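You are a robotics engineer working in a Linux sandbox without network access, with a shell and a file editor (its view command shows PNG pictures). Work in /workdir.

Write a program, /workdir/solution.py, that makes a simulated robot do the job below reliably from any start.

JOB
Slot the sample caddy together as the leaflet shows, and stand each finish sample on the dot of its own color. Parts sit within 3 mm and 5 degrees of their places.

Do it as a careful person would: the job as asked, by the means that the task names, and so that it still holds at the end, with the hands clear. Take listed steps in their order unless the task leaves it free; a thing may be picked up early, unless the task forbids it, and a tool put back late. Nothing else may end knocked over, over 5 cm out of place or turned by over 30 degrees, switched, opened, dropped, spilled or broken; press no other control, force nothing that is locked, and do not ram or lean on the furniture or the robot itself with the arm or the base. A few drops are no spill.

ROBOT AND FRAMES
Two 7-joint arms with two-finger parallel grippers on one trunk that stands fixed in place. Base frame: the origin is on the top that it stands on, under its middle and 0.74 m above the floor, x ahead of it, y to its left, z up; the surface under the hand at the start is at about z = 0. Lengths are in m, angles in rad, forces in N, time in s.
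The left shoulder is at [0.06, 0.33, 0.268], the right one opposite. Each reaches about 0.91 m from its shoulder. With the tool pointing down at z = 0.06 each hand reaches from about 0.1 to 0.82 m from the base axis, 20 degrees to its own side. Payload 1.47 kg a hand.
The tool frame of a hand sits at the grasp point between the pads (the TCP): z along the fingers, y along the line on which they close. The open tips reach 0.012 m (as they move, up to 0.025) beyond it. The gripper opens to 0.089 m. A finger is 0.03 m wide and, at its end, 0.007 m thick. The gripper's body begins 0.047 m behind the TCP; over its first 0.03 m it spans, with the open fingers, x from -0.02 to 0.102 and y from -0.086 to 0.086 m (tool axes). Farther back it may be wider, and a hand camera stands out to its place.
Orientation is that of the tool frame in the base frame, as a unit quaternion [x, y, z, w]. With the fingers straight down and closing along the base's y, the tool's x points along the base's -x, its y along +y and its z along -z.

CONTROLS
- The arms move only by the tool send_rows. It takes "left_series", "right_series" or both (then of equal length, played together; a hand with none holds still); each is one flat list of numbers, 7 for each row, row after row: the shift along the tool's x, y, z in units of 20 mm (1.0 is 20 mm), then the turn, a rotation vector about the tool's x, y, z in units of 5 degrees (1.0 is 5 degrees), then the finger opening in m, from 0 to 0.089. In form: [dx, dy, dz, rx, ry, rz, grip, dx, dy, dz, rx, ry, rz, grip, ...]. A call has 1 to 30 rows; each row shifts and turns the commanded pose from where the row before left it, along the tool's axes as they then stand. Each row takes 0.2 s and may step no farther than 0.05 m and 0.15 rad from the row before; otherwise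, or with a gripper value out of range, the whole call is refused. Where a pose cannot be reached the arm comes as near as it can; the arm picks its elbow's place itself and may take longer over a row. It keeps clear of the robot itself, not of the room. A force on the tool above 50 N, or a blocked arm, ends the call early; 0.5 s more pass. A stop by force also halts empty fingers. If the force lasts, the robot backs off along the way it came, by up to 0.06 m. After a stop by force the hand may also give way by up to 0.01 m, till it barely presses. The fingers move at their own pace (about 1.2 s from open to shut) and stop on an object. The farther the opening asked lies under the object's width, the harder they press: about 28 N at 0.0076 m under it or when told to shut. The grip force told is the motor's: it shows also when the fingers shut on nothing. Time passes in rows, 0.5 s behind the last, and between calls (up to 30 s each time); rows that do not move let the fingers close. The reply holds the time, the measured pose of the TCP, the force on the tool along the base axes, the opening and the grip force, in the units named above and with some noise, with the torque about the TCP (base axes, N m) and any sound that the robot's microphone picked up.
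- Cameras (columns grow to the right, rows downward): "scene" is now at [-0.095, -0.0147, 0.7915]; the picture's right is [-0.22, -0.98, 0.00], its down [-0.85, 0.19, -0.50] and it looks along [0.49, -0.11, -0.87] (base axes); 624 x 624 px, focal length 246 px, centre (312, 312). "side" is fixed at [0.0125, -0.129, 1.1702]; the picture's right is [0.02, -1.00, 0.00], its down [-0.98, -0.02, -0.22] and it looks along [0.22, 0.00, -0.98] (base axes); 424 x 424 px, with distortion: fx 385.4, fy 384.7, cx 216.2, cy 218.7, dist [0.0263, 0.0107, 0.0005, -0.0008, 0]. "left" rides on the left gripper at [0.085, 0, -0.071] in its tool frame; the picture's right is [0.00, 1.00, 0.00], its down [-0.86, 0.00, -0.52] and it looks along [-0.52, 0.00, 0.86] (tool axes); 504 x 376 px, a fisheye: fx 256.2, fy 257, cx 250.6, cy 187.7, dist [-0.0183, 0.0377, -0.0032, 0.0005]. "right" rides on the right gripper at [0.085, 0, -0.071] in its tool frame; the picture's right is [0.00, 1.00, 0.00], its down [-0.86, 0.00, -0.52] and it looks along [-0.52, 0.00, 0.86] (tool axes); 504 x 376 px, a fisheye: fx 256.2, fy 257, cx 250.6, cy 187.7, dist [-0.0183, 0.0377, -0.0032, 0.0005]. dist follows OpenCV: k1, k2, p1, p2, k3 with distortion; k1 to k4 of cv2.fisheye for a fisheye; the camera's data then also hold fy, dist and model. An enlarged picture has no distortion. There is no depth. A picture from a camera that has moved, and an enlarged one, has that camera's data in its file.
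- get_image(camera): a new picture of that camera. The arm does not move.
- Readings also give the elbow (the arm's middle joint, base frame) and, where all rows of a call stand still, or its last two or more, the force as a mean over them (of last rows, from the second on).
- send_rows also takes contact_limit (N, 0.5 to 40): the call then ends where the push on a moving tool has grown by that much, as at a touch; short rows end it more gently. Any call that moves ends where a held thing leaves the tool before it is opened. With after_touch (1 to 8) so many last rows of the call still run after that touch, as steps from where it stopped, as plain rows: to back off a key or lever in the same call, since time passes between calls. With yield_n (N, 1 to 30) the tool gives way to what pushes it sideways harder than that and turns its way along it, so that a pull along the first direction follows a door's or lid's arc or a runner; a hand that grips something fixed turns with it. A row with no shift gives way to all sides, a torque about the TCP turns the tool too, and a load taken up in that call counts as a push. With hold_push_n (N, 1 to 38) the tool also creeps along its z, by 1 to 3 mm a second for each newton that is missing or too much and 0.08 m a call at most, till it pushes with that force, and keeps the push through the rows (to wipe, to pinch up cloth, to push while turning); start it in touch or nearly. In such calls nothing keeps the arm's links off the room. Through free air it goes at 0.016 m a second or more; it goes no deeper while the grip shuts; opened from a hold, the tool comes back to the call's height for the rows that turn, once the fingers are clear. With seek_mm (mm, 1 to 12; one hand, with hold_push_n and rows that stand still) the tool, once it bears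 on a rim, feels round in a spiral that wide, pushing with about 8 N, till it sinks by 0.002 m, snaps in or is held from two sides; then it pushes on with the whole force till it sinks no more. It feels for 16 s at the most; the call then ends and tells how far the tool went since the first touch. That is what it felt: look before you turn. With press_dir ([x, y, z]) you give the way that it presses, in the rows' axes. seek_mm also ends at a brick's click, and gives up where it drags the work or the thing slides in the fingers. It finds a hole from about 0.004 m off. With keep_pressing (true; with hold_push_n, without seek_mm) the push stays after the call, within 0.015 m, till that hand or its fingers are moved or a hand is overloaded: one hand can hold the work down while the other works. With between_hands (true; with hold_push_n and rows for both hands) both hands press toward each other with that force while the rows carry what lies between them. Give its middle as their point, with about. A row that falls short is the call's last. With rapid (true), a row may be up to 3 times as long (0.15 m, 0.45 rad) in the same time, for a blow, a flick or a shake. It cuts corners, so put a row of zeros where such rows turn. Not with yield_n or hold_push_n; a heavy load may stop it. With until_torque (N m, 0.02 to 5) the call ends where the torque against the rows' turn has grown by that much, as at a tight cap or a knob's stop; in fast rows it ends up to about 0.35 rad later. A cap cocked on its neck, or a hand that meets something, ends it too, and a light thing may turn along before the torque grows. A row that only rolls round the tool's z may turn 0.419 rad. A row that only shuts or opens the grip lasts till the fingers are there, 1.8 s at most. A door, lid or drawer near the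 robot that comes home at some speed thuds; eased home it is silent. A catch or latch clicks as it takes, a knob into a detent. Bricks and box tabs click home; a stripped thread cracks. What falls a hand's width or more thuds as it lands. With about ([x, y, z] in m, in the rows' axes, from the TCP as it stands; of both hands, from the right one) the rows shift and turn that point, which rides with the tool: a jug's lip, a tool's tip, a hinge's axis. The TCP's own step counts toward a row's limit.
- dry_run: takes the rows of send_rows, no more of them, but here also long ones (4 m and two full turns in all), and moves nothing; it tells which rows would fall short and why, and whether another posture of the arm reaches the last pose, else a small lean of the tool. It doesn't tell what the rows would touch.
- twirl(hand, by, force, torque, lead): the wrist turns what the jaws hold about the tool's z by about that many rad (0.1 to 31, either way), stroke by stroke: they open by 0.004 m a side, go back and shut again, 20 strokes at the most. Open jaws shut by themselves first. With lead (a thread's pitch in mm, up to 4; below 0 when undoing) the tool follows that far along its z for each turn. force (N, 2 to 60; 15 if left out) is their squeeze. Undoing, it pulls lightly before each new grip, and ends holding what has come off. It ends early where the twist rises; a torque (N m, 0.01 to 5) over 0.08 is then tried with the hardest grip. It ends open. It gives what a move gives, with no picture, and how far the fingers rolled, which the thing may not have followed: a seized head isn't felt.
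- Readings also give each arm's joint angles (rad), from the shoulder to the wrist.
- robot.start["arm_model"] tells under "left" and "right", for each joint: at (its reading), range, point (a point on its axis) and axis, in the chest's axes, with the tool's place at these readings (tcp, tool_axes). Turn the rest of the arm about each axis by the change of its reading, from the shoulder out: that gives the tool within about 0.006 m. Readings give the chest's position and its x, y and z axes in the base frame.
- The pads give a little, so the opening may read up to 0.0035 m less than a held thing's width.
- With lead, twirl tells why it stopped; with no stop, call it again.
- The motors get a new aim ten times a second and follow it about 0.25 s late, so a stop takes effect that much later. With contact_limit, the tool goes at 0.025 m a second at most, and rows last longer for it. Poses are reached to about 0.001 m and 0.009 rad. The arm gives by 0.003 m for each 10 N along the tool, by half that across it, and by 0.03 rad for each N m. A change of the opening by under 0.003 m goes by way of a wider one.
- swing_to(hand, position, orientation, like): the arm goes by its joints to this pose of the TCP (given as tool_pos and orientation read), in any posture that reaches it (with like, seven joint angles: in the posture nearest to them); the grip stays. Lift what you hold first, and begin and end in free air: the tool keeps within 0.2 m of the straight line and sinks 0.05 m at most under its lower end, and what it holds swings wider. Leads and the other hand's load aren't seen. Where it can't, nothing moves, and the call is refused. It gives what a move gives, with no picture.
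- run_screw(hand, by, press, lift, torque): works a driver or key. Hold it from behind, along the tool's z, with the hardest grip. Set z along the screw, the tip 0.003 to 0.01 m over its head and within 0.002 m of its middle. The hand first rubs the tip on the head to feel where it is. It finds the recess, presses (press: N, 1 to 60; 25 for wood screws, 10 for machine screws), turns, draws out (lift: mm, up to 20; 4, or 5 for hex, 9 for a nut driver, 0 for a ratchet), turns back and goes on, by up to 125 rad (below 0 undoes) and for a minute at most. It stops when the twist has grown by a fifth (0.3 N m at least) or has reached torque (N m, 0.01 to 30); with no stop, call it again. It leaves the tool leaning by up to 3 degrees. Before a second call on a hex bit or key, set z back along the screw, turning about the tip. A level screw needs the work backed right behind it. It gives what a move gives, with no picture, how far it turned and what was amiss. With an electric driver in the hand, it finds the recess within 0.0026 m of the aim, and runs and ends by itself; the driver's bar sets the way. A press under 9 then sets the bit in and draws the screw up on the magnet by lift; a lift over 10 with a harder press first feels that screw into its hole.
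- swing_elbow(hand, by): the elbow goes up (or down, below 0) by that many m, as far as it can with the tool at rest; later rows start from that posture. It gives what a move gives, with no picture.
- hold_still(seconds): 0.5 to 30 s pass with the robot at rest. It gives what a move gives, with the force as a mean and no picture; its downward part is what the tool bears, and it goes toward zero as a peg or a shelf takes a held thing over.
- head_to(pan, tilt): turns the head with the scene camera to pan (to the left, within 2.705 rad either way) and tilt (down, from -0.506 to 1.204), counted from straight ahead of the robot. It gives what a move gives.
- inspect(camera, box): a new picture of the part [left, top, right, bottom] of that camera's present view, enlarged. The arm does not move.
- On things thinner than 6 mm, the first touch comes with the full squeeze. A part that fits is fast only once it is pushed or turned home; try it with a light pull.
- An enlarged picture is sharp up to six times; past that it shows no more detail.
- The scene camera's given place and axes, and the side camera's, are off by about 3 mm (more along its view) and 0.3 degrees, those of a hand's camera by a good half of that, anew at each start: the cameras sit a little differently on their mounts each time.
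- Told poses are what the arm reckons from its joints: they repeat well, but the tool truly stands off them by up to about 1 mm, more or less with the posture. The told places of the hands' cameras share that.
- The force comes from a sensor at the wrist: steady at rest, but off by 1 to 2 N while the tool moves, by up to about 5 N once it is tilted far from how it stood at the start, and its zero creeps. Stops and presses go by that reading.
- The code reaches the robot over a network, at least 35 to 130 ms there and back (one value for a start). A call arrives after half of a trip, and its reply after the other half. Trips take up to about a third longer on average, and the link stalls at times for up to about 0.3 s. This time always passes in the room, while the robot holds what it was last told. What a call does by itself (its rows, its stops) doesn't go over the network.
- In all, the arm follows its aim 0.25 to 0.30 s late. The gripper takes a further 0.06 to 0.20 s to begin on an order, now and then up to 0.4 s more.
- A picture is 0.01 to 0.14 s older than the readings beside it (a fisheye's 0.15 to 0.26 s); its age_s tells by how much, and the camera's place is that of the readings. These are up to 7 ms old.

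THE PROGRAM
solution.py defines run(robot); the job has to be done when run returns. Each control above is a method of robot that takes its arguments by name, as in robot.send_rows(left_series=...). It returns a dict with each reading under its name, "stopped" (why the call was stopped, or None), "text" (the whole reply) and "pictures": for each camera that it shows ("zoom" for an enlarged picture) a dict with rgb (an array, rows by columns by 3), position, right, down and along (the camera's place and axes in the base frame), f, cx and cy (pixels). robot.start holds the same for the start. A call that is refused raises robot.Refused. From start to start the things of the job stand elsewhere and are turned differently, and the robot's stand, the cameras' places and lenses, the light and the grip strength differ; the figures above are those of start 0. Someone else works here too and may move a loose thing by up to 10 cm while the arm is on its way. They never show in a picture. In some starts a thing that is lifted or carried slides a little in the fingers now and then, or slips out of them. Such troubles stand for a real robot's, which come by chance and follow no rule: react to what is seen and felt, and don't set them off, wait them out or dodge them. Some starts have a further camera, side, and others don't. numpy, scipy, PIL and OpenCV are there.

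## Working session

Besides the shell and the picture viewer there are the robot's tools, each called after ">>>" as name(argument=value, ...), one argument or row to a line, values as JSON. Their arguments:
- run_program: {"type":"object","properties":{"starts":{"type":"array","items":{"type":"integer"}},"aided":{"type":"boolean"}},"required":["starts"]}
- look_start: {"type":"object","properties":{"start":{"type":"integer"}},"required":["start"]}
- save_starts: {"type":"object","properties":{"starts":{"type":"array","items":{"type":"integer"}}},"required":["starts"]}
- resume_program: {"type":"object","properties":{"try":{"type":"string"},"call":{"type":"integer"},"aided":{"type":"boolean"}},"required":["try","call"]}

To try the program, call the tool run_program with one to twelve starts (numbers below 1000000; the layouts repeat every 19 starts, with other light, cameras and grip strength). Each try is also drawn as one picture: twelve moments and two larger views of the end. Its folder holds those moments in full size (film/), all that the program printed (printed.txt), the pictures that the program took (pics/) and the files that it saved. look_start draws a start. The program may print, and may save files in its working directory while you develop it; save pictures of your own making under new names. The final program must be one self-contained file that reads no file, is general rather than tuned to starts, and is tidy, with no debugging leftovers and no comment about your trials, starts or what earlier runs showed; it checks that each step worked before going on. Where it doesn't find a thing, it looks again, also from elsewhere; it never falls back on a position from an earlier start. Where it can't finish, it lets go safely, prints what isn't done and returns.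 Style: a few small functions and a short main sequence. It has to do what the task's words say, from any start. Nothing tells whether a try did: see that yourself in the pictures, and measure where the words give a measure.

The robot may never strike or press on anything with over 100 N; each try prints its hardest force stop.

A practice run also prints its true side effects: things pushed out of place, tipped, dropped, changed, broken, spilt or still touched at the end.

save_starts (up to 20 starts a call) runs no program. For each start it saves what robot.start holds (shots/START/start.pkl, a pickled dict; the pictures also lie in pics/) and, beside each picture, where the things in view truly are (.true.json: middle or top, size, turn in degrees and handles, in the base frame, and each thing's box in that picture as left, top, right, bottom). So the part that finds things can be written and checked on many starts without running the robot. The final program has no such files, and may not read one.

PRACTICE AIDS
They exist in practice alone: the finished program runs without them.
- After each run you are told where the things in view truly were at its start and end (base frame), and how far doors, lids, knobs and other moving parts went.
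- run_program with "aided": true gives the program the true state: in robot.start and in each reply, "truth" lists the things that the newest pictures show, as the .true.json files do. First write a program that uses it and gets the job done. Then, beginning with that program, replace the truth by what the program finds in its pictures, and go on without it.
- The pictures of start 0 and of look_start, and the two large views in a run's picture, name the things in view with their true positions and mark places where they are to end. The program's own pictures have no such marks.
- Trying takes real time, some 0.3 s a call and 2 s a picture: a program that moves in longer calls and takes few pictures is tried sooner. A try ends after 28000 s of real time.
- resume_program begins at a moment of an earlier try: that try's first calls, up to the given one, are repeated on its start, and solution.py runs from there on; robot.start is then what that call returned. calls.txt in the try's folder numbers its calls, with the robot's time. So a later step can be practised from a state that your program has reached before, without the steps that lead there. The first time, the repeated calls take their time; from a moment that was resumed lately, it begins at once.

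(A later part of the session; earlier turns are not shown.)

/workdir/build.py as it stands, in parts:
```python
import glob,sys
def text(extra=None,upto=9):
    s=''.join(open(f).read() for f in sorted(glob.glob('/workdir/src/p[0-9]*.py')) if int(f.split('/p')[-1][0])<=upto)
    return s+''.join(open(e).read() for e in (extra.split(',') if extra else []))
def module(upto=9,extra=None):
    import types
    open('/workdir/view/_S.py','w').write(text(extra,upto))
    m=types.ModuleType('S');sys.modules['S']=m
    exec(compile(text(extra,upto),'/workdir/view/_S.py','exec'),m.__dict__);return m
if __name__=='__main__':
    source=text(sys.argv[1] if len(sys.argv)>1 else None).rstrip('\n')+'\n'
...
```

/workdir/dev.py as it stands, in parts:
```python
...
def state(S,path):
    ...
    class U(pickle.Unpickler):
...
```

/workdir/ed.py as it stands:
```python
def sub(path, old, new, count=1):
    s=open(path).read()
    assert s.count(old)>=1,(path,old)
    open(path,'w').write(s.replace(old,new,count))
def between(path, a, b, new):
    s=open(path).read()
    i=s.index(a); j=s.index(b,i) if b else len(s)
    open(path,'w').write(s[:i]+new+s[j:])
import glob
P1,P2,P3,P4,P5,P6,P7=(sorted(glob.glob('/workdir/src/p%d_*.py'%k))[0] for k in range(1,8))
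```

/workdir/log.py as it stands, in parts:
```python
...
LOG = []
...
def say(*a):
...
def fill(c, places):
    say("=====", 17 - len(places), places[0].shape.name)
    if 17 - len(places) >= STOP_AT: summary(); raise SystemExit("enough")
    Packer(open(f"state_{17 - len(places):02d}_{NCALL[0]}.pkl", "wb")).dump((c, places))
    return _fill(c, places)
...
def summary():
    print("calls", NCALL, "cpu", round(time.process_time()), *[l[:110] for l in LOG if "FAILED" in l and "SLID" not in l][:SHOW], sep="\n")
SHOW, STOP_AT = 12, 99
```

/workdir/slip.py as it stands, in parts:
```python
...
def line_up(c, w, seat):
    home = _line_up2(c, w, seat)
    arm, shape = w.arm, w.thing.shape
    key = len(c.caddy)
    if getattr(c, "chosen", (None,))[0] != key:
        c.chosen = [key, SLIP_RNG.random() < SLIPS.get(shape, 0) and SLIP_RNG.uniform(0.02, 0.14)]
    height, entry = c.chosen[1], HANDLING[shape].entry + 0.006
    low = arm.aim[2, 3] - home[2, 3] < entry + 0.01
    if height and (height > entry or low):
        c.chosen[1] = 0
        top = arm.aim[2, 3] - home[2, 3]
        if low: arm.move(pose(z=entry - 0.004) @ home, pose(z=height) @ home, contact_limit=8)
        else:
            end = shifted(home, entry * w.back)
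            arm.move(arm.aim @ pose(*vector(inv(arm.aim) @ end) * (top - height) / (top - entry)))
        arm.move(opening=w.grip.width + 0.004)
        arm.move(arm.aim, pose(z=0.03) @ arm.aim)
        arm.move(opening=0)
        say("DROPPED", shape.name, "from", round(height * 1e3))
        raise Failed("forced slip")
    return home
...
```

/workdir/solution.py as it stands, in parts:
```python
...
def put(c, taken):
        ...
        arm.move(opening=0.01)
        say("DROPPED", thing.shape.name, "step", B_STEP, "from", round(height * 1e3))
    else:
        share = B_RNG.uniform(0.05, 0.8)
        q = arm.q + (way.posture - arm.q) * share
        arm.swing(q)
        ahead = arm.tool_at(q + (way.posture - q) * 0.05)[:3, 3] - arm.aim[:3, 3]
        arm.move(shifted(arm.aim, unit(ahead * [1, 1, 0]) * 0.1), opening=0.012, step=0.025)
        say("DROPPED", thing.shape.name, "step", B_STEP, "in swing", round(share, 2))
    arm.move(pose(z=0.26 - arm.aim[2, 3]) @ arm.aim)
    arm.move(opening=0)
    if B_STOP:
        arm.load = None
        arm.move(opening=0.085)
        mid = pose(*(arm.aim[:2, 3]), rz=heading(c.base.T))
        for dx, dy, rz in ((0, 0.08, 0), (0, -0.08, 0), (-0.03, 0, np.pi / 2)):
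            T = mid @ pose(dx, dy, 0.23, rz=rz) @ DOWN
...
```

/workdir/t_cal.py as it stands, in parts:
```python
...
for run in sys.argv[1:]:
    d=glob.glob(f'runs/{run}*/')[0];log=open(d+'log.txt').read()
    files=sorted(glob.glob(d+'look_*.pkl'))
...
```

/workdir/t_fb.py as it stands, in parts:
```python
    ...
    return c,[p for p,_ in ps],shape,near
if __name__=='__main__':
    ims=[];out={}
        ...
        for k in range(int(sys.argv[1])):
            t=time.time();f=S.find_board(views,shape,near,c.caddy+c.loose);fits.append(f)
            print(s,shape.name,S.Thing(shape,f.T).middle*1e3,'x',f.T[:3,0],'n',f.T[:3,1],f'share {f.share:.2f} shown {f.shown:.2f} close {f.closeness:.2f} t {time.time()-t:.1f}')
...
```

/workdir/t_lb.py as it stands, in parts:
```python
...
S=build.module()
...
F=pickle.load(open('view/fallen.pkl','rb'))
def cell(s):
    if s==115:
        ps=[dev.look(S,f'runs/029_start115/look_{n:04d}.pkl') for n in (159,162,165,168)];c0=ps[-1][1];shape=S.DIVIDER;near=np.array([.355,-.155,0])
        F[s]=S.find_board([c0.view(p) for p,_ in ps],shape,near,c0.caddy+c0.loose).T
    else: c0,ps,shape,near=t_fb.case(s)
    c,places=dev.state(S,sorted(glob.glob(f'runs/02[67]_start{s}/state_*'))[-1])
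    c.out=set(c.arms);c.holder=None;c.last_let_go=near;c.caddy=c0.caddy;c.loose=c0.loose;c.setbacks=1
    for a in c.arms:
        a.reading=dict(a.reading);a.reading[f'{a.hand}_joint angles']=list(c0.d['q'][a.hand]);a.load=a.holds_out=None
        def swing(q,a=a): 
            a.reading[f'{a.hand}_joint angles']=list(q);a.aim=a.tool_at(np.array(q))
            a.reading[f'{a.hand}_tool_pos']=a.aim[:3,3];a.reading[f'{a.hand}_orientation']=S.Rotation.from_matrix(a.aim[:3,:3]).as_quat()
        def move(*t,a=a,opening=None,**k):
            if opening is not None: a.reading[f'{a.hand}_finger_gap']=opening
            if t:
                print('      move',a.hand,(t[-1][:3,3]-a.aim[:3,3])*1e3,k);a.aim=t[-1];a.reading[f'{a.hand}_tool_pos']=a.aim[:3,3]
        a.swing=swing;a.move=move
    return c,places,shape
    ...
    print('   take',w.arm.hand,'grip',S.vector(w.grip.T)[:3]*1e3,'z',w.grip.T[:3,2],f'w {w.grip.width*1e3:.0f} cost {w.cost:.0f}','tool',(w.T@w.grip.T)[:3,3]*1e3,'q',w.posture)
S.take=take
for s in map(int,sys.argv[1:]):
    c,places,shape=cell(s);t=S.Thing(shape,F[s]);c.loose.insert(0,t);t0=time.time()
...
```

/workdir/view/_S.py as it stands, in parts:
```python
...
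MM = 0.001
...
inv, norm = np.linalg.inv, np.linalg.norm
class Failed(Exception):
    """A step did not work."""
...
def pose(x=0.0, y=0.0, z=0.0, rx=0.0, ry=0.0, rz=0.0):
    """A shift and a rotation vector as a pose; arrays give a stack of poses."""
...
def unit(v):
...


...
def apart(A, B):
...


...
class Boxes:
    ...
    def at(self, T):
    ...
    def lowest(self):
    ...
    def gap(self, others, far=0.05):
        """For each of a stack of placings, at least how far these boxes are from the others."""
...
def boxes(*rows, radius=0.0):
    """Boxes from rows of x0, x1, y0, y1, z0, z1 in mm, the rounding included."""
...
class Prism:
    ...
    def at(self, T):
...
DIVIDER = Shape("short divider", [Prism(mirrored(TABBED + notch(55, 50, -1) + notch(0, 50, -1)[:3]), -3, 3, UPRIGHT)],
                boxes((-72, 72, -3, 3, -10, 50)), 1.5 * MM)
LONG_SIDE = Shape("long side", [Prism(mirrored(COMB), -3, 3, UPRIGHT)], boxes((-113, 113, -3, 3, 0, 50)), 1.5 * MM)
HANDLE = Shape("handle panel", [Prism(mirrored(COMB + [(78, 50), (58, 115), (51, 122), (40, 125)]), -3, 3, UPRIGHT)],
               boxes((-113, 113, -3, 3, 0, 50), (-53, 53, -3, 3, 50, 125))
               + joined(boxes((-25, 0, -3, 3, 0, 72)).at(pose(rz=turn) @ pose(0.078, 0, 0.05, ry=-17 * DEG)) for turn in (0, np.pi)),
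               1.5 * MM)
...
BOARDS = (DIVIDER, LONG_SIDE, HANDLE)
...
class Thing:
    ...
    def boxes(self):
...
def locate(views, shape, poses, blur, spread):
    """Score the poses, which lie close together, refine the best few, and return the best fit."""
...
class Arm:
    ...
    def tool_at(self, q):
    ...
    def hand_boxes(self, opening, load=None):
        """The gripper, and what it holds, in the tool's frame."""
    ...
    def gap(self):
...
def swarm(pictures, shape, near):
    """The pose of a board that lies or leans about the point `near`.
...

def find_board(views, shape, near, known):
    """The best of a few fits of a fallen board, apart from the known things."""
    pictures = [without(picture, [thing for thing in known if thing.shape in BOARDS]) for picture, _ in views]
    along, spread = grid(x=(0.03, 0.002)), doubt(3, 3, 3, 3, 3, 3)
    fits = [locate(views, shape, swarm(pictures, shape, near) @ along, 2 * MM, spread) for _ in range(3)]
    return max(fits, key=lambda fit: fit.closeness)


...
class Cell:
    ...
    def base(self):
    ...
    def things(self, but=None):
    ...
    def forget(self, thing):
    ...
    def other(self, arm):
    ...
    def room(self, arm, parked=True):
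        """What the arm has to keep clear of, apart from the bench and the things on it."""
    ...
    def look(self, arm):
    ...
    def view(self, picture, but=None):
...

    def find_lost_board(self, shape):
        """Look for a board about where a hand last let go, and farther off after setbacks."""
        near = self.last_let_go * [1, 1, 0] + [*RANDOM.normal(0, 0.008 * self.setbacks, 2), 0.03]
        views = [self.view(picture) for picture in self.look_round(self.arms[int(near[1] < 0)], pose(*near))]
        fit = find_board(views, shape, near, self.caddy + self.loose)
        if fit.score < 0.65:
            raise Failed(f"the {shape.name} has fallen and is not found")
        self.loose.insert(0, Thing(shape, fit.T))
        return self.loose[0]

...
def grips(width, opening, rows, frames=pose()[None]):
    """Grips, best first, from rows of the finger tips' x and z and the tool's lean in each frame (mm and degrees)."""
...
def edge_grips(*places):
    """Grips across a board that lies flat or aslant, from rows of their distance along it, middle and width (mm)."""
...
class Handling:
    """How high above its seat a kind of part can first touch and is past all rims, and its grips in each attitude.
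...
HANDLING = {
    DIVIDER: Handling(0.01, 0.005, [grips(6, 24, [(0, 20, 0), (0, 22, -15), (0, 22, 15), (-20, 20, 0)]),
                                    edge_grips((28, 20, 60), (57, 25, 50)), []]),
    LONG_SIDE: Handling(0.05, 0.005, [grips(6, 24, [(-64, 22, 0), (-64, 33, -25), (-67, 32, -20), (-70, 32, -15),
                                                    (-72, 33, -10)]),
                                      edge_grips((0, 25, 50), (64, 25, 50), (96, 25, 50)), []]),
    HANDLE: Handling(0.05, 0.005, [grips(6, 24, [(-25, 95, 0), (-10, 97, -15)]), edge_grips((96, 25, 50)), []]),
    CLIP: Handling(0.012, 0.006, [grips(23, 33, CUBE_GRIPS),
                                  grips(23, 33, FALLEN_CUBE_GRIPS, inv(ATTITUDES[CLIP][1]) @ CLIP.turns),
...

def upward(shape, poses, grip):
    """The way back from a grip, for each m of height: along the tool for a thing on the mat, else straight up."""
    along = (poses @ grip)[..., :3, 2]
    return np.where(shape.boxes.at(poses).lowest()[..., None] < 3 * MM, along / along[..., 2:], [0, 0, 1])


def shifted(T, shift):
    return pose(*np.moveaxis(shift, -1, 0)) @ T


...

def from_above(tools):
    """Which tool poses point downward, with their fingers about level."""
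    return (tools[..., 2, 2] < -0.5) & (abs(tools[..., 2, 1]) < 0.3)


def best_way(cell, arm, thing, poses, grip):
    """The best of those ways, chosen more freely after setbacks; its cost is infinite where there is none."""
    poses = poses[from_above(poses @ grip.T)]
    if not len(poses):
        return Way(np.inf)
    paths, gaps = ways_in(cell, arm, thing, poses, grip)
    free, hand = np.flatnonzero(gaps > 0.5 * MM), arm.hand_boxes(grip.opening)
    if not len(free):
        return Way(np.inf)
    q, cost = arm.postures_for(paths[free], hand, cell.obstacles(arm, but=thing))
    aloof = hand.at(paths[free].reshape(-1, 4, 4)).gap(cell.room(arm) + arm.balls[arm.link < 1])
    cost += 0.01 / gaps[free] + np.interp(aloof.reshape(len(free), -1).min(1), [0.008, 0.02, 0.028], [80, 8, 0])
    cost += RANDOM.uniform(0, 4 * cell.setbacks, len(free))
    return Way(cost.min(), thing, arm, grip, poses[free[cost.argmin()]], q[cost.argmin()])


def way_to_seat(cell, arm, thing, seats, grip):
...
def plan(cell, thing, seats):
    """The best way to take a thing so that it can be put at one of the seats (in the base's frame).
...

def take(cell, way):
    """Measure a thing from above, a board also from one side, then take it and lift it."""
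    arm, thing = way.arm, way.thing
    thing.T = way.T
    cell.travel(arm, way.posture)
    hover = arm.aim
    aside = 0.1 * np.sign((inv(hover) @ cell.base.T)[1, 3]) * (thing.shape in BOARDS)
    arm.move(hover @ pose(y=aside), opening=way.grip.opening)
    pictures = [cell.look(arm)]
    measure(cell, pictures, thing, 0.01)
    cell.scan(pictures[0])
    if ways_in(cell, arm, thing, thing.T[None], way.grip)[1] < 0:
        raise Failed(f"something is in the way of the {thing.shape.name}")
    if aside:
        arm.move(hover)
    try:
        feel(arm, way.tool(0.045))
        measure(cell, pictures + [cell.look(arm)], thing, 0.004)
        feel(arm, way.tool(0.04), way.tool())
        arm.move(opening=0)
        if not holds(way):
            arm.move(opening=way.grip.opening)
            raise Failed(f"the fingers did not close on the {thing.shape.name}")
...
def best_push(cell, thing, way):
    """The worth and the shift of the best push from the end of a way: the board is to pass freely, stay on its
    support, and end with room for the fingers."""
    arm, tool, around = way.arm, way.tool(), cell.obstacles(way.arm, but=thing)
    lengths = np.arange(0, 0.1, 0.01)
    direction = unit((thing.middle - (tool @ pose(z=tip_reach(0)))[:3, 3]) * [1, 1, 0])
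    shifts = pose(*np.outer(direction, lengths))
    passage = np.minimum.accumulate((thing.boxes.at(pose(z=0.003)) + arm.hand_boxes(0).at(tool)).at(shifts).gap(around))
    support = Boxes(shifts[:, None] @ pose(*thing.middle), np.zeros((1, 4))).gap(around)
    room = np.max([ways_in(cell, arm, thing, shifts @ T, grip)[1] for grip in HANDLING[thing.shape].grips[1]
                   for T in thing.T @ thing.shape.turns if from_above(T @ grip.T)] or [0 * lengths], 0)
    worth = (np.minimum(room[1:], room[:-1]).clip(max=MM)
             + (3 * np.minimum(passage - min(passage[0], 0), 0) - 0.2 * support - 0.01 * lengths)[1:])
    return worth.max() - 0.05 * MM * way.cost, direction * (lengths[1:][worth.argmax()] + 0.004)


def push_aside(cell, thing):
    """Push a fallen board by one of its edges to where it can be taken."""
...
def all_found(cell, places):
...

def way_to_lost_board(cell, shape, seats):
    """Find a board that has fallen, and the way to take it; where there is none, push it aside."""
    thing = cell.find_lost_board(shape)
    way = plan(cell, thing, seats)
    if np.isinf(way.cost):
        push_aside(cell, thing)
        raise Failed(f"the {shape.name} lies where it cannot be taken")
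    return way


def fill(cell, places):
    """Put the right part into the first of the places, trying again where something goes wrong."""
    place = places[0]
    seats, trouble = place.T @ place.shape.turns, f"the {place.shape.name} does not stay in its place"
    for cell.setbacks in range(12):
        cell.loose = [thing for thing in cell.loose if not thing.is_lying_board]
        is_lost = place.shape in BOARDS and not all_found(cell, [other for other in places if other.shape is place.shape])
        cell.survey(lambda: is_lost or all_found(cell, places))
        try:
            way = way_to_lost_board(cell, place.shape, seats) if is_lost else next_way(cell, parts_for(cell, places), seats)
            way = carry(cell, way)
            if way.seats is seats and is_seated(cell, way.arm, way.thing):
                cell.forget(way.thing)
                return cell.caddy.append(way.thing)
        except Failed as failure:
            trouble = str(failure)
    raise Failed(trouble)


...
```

View /workdir/view/a.png

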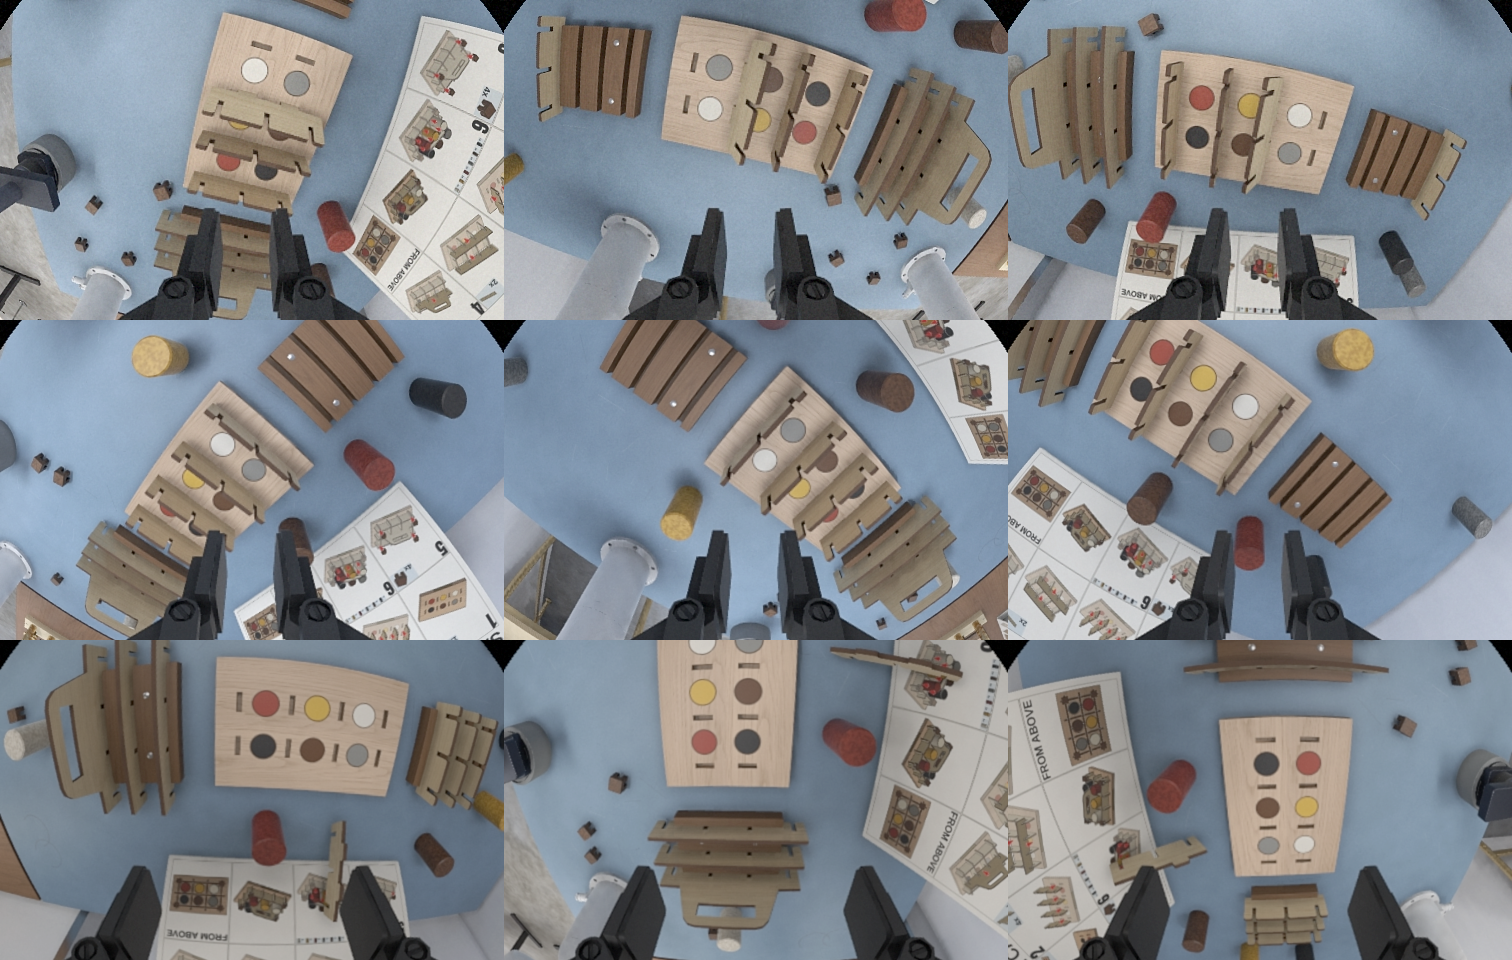

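```bash
cd /workdir; python3 - <<'EOF'
from ed import *
between(P6,'def upward(','def shifted(','''def upward(shape, poses, grip):
    """The way back from a grip, for each m of height: along the tool for a thing on the mat, else up along the pads."""
    _, across, along = np.moveaxis((poses @ grip)[..., :3, :3], -1, 0)
    back = np.where(shape.boxes.at(poses).lowest()[..., None] < 3 * MM, along, [0, 0, 1] - across * across[..., 2:])
    return back / back[..., 2:]


''')
between(P6,'def from_above(','def best_way(','')
sub(P6,'''    poses = poses[from_above(poses @ grip.T)]
''','''    _, across, along = (poses @ grip.T)[:, 2, :3].T
    poses = poses[(along < -0.5) & ((abs(across) < 0.3) | (thing.shape in BOARDS))]
''')
sub(P6,'if from_above(T @ grip.T)] or [0 * lengths], 0)','if (T @ grip.T)[2, 2] < -0.5], 0)')
sub(P6,'''def take(cell, way):''','''def to_one_side(cell, arm):
    """A tool pose beside the present one: toward the base, unless there is little room."""
    sides = shifted(arm.aim, np.outer([0.1, -0.1], unit(arm.aim[:3, 1] * [1, 1, 0])))
    return sides[np.argmin(apart(sides, cell.base.T) - 20 * arm.hand_boxes(arm.gap).at(sides).gap(cell.room(arm), far=0.03))]


def take(cell, way):''')
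sub(P6,'''    aside = 0.1 * np.sign((inv(hover) @ cell.base.T)[1, 3]) * (thing.shape in BOARDS)
    arm.move(hover @ pose(y=aside), opening=way.grip.opening)
''','''    arm.move(to_one_side(cell, arm) if thing.shape in BOARDS else hover, opening=way.grip.opening)
''')
sub(P6,'    if aside:\n','    if arm.aim is not hover:\n')
sub(P6,'''    DIVIDER: Handling(0.01, 0.005, [grips(6, 24, [(0, 20, 0), (0, 22, -15), (0, 22, 15), (-20, 20, 0)]),
                                    edge_grips((28, 20, 60), (57, 25, 50)), []]),
    LONG_SIDE: Handling(0.05, 0.005, [grips(6, 24, [(-64, 22, 0), (-64, 33, -25), (-67, 32, -20), (-70, 32, -15),
                                                    (-72, 33, -10)]),
                                      edge_grips((0, 25, 50), (64, 25, 50), (96, 25, 50)), []]),
    HANDLE: Handling(0.05, 0.005, [grips(6, 24, [(-25, 95, 0), (-10, 97, -15)]), edge_grips((96, 25, 50)), []]),
''','''    DIVIDER: Handling(0.01, 0.005, [grips(6, 24, [(0, 20, 0), (0, 22, -15), (0, 22, 15), (-20, 20, 0)])]
                      + 2 * [edge_grips((28, 20, 60), (57, 25, 50))]),
    LONG_SIDE: Handling(0.05, 0.005, [grips(6, 24, [(-64, 22, 0), (-64, 33, -25), (-67, 32, -20), (-70, 32, -15),
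                                                    (-72, 33, -10)])]
                        + 2 * [edge_grips((0, 25, 50), (64, 25, 50), (96, 25, 50))]),
    HANDLE: Handling(0.05, 0.005, [grips(6, 24, [(-25, 95, 0), (-10, 97, -15)])] + 2 * [edge_grips((96, 25, 50))]),
''')
sub(P4,'''def find_board(views, shape, near, known):
    """The best of a few fits of a fallen board, apart from the known things."""
''','''def find_board(views, shape, near, seats, known):
    """The best of a few fits of a board that has fallen near a point or into a seat, apart from the known things."""
''')
sub(P4,'''    fits = [locate(views, shape, swarm(pictures, shape, near) @ along, 2 * MM, spread) for _ in range(3)]
    return max(fits, key=lambda fit: fit.closeness)
''','''    fits = [locate(views, shape, T @ along, 2 * MM, spread) for T in seats + [swarm(pictures, shape, near) for _ in range(3)]]
    return max(fits, key=lambda fit: fit.closeness * (fit.score > 0.65))
''')
sub(P5,'def find_lost_board(self, shape):','def find_lost_board(self, shape, seats):')
sub(P5,'find_board(views, shape, near, self.caddy + self.loose)','find_board(views, shape, near, [self.base.T @ seat for seat in seats], self.caddy + self.loose)')
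between(P7,'def way_to_lost_board(','def fill(','''def way_to_lost_board(cell, places, seats):
    """Find a fallen board of the kind for these places, and the way to take it; where there is none, push it aside."""
    thing = cell.find_lost_board(places[0].shape, [place.T for place in places])
    way = plan(cell, thing, seats)
    if np.isinf(way.cost):
        try:
            push_aside(cell, thing)
        finally:
            cell.forget(thing)
        raise Failed(f"the {thing.shape.name} lies where it cannot be taken")
    return way


''')
sub(P7,'''    place = places[0]
    seats,''','''    place = places[0]
    alike = [other for other in places if other.shape is place.shape]
    seats,''')
sub(P7,'all_found(cell, [other for other in places if other.shape is place.shape])','all_found(cell, alike)')
sub(P7,'way_to_lost_board(cell, place.shape, seats)','way_to_lost_board(cell, alike, seats)')
sub('t_fb.py','near,c.caddy','near,[],c.caddy');sub('t_lb.py','near,c0.caddy','near,[],c0.caddy')
EOF
cat > t_lb2.py <<'EOF'
"""Offline: find and plan for a lost board from the four pictures of a run: RUN CALL"""
import sys
args=sys.argv[1:];sys.argv=sys.argv[:1]
import t_lb
from t_lb import *
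def cell2(run,call):
    d=glob.glob(f'runs/{run}*')[0];Fs=[f for f in sorted(glob.glob(d+'/look_*')) if int(f[-8:-4])<=call][-4:]
    ps=[dev.look(S,f) for f in Fs];c0=ps[-1][1]
    c,places=dev.state(S,[f for f in sorted(glob.glob(d+'/state_*')) if int(f.split('_')[-1][:-4])<call][-1])
    near=np.mean([p.eye for p,_ in ps],0)*[1,1,0]+[0,0,0.03];shape=places[0].shape
    c.out=set(c.arms);c.caddy=c0.caddy;c.loose=c0.loose;c.setbacks=1
    for a in c.arms:
        a.reading=dict(a.reading);a.reading[f'{a.hand}_joint angles']=list(c0.d['q'][a.hand]);a.load=a.holds_out=None
        def swing(q,a=a): 
            a.reading[f'{a.hand}_joint angles']=list(q);a.aim=a.tool_at(np.array(q))
            a.reading[f'{a.hand}_tool_pos']=a.aim[:3,3];a.reading[f'{a.hand}_orientation']=S.Rotation.from_matrix(a.aim[:3,:3]).as_quat()
        def move(*t,a=a,opening=None,**k):
            if opening is not None: a.reading[f'{a.hand}_finger_gap']=opening
            if t:
                print('      move',a.hand,(t[-1][:3,3]-a.aim[:3,3])*1e3,k);a.aim=t[-1];a.reading[f'{a.hand}_tool_pos']=a.aim[:3,3]
        a.swing=swing;a.move=move
    f=S.find_board([c0.view(p) for p,_ in ps],shape,near,[c.base.T@p.T for p in places if p.shape is shape],c0.caddy+c0.loose)
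    print(run,'fit',f'{f.score:.2f} {f.closeness:.2f}','x',f.T[:3,0],'n',f.T[:3,1],'z',f.T[:3,2]);F[run]=f.T
    return c,places,shape
if __name__=='__main__':
    src=open('t_lb.py').read().split("S.take=take\n")[1].replace("for s in map(int,sys.argv[1:]):","for s,call in zip(args[::2],args[1::2]):").replace("cell(s)","cell2(s,int(call))")
    exec(src)
EOF
OMP_NUM_THREADS=1 python3 t_lb2.py 030_start61 137 030_start68 152 030_start63 123 030_start69 101 2>&1 | cut -c1-200
```

```text
030_start61 fit 0.83 0.78 x [ 0.99 -0.1   0.  ] n [0.1  0.92 0.39] z [-0.04 -0.39  0.92]
030_start61 short divider [354.77 135.03  45.17] tipped 0 caddy 3
   take right grip [-0.  0. 45.] z [ 0.  0. -1.] w 6 cost 19 tool [353.65 125.32  68.17] q [ 0.83 -0.15  0.04  2.34  0.38  0.64 -2.43]
   put 3.831792324027069
   1s
030_start68 fit 0.89 0.82 x [ 1.  -0.1 -0. ] n [ 0.1  1.  -0. ] z [0. 0. 1.]
030_start68 short divider [412.58 258.17  40.49] tipped 0 caddy 4
   take right grip [-0.  0. 45.] z [ 0.  0. -1.] w 6 cost 7 tool [412.66 258.29  65.49] q [ 1.01  0.95  0.08  0.62 -0.06  1.58  1.15]
   put 3.882497660192414
   1s
030_start63 fit 0.87 0.76 x [ 0.99 -0.11  0.01] n [0.1  0.99 0.01] z [-0.01 -0.01  1.  ]
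030_start63 short divider [404.71 195.44  39.97] tipped 0 caddy 3
   take right grip [-0.  0. 45.] z [ 0.  0. -1.] w 6 cost 7 tool [404.52 195.18  64.97] q [ 1.04  0.54 -0.08  1.31  0.04  1.28 -2.07]
   put 6.29902535306277
   0s
030_start69 fit 0.85 0.60 x [-0.8   0.14 -0.58] n [0.08 0.99 0.14] z [ 0.6   0.06 -0.8 ]
030_start69 short divider [547.62  44.9   62.83] tipped 2 caddy 1
   take left grip [28.    4.91 17.16] z [ 0.   -0.87  0.5 ] w 55 cost 69 tool [523.94  53.59  49.42] q [-0.22 -0.12 -0.28  2.42  0.99  1.35 -1.48]
   take right grip [-20.   0.  45.] z [ 0.  0. -1.] w 6 cost 33 tool [ 380. -100.  375.] q [ 0.46 -0.17  0.14  1.5   0.02  1.81 -2.54]
      move left [  0.    51.96 -30.  ] {}
   giver q [0.34 0.29 0.15 2.31 2.22 1.76 2.04] tool [428.   -43.12 317.16] [-0.   -0.87  0.5 ]
   put 4.58829194276991
   2s
```

```bash
cd /workdir; cat > bdrop.py <<'EOF'

# ---- development: let one board slip on the way to its seat
B_RNG = np.random.default_rng()
B_STEP = int(B_RNG.choice([1, 2, 3, 4, 4, 5, 5, 6]))
B_MODE = B_RNG.choice(["swing", "swing", "swing", "descent", "descent"])
STOP_AT, GUARD, SHOW = B_STEP + 1, 1150, 9
def due(c, mode):
    if len(c.caddy) - 1 != B_STEP or getattr(c, "slipped", False) or mode != B_MODE: return False
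    c.slipped = True
    return True
def slip_off(arm):
    arm.move(pose(z=0.26 - arm.aim[2, 3]) @ arm.aim)
    arm.move(opening=0)
    raise Failed("forced slip")
_put3 = put
def put(c, taken):
    arm, thing = taken.arm, taken.thing
    if not due(c, "swing"): return _put3(c, taken)
    way = way_to_seat(c, arm, thing, taken.seats, taken.grip)
    share = B_RNG.uniform(0.05, 0.9)
    q = arm.q + (way.posture - arm.q) * share
    arm.swing(q)
    ahead = arm.tool_at(q + (way.posture - q) * 0.05)[:3, 3] - arm.aim[:3, 3]
    arm.move(shifted(arm.aim, unit(ahead * [1, 1, 0]) * 0.06), opening=0.012, step=0.015)
    say("DROPPED FAILED-like", thing.shape.name, "step", B_STEP, "in swing", round(share, 2))
    slip_off(arm)
_line_up3 = line_up
def line_up(c, w, seat):
    home = _line_up3(c, w, seat)
    if due(c, "descent"):
        height = B_RNG.uniform(0.07, 0.15)
        w.arm.move(pose(*B_RNG.normal(0, 0.002, 2), height) @ home)
        w.arm.move(opening=0.01)
        say("DROPPED FAILED-like", w.thing.shape.name, "step", B_STEP, "from", round(height * 1e3))
        slip_off(w.arm)
    return home
EOF
python3 - <<'EOF'
from ed import *
sub('/workdir/log.py','''*[l[:110] for l in LOG if "FAILED" in l and "SLID" not in l][:SHOW]''','''*list(dict.fromkeys(l.split(" ", 1)[1][:100] for l in LOG if "FAILED" in l and "SLID" not in l))[:SHOW]''')
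sub('/workdir/log.py','''    if 17 - len(places) >= STOP_AT: summary(); raise SystemExit("enough")
''','''    if 17 - len(places) >= STOP_AT: raise Failed("ENOUGH") if places.clear() is None else None
''')
EOF
python3 build.py log.py,bdrop.py; python3 -c "import solution"
```

```text
(no output)
```

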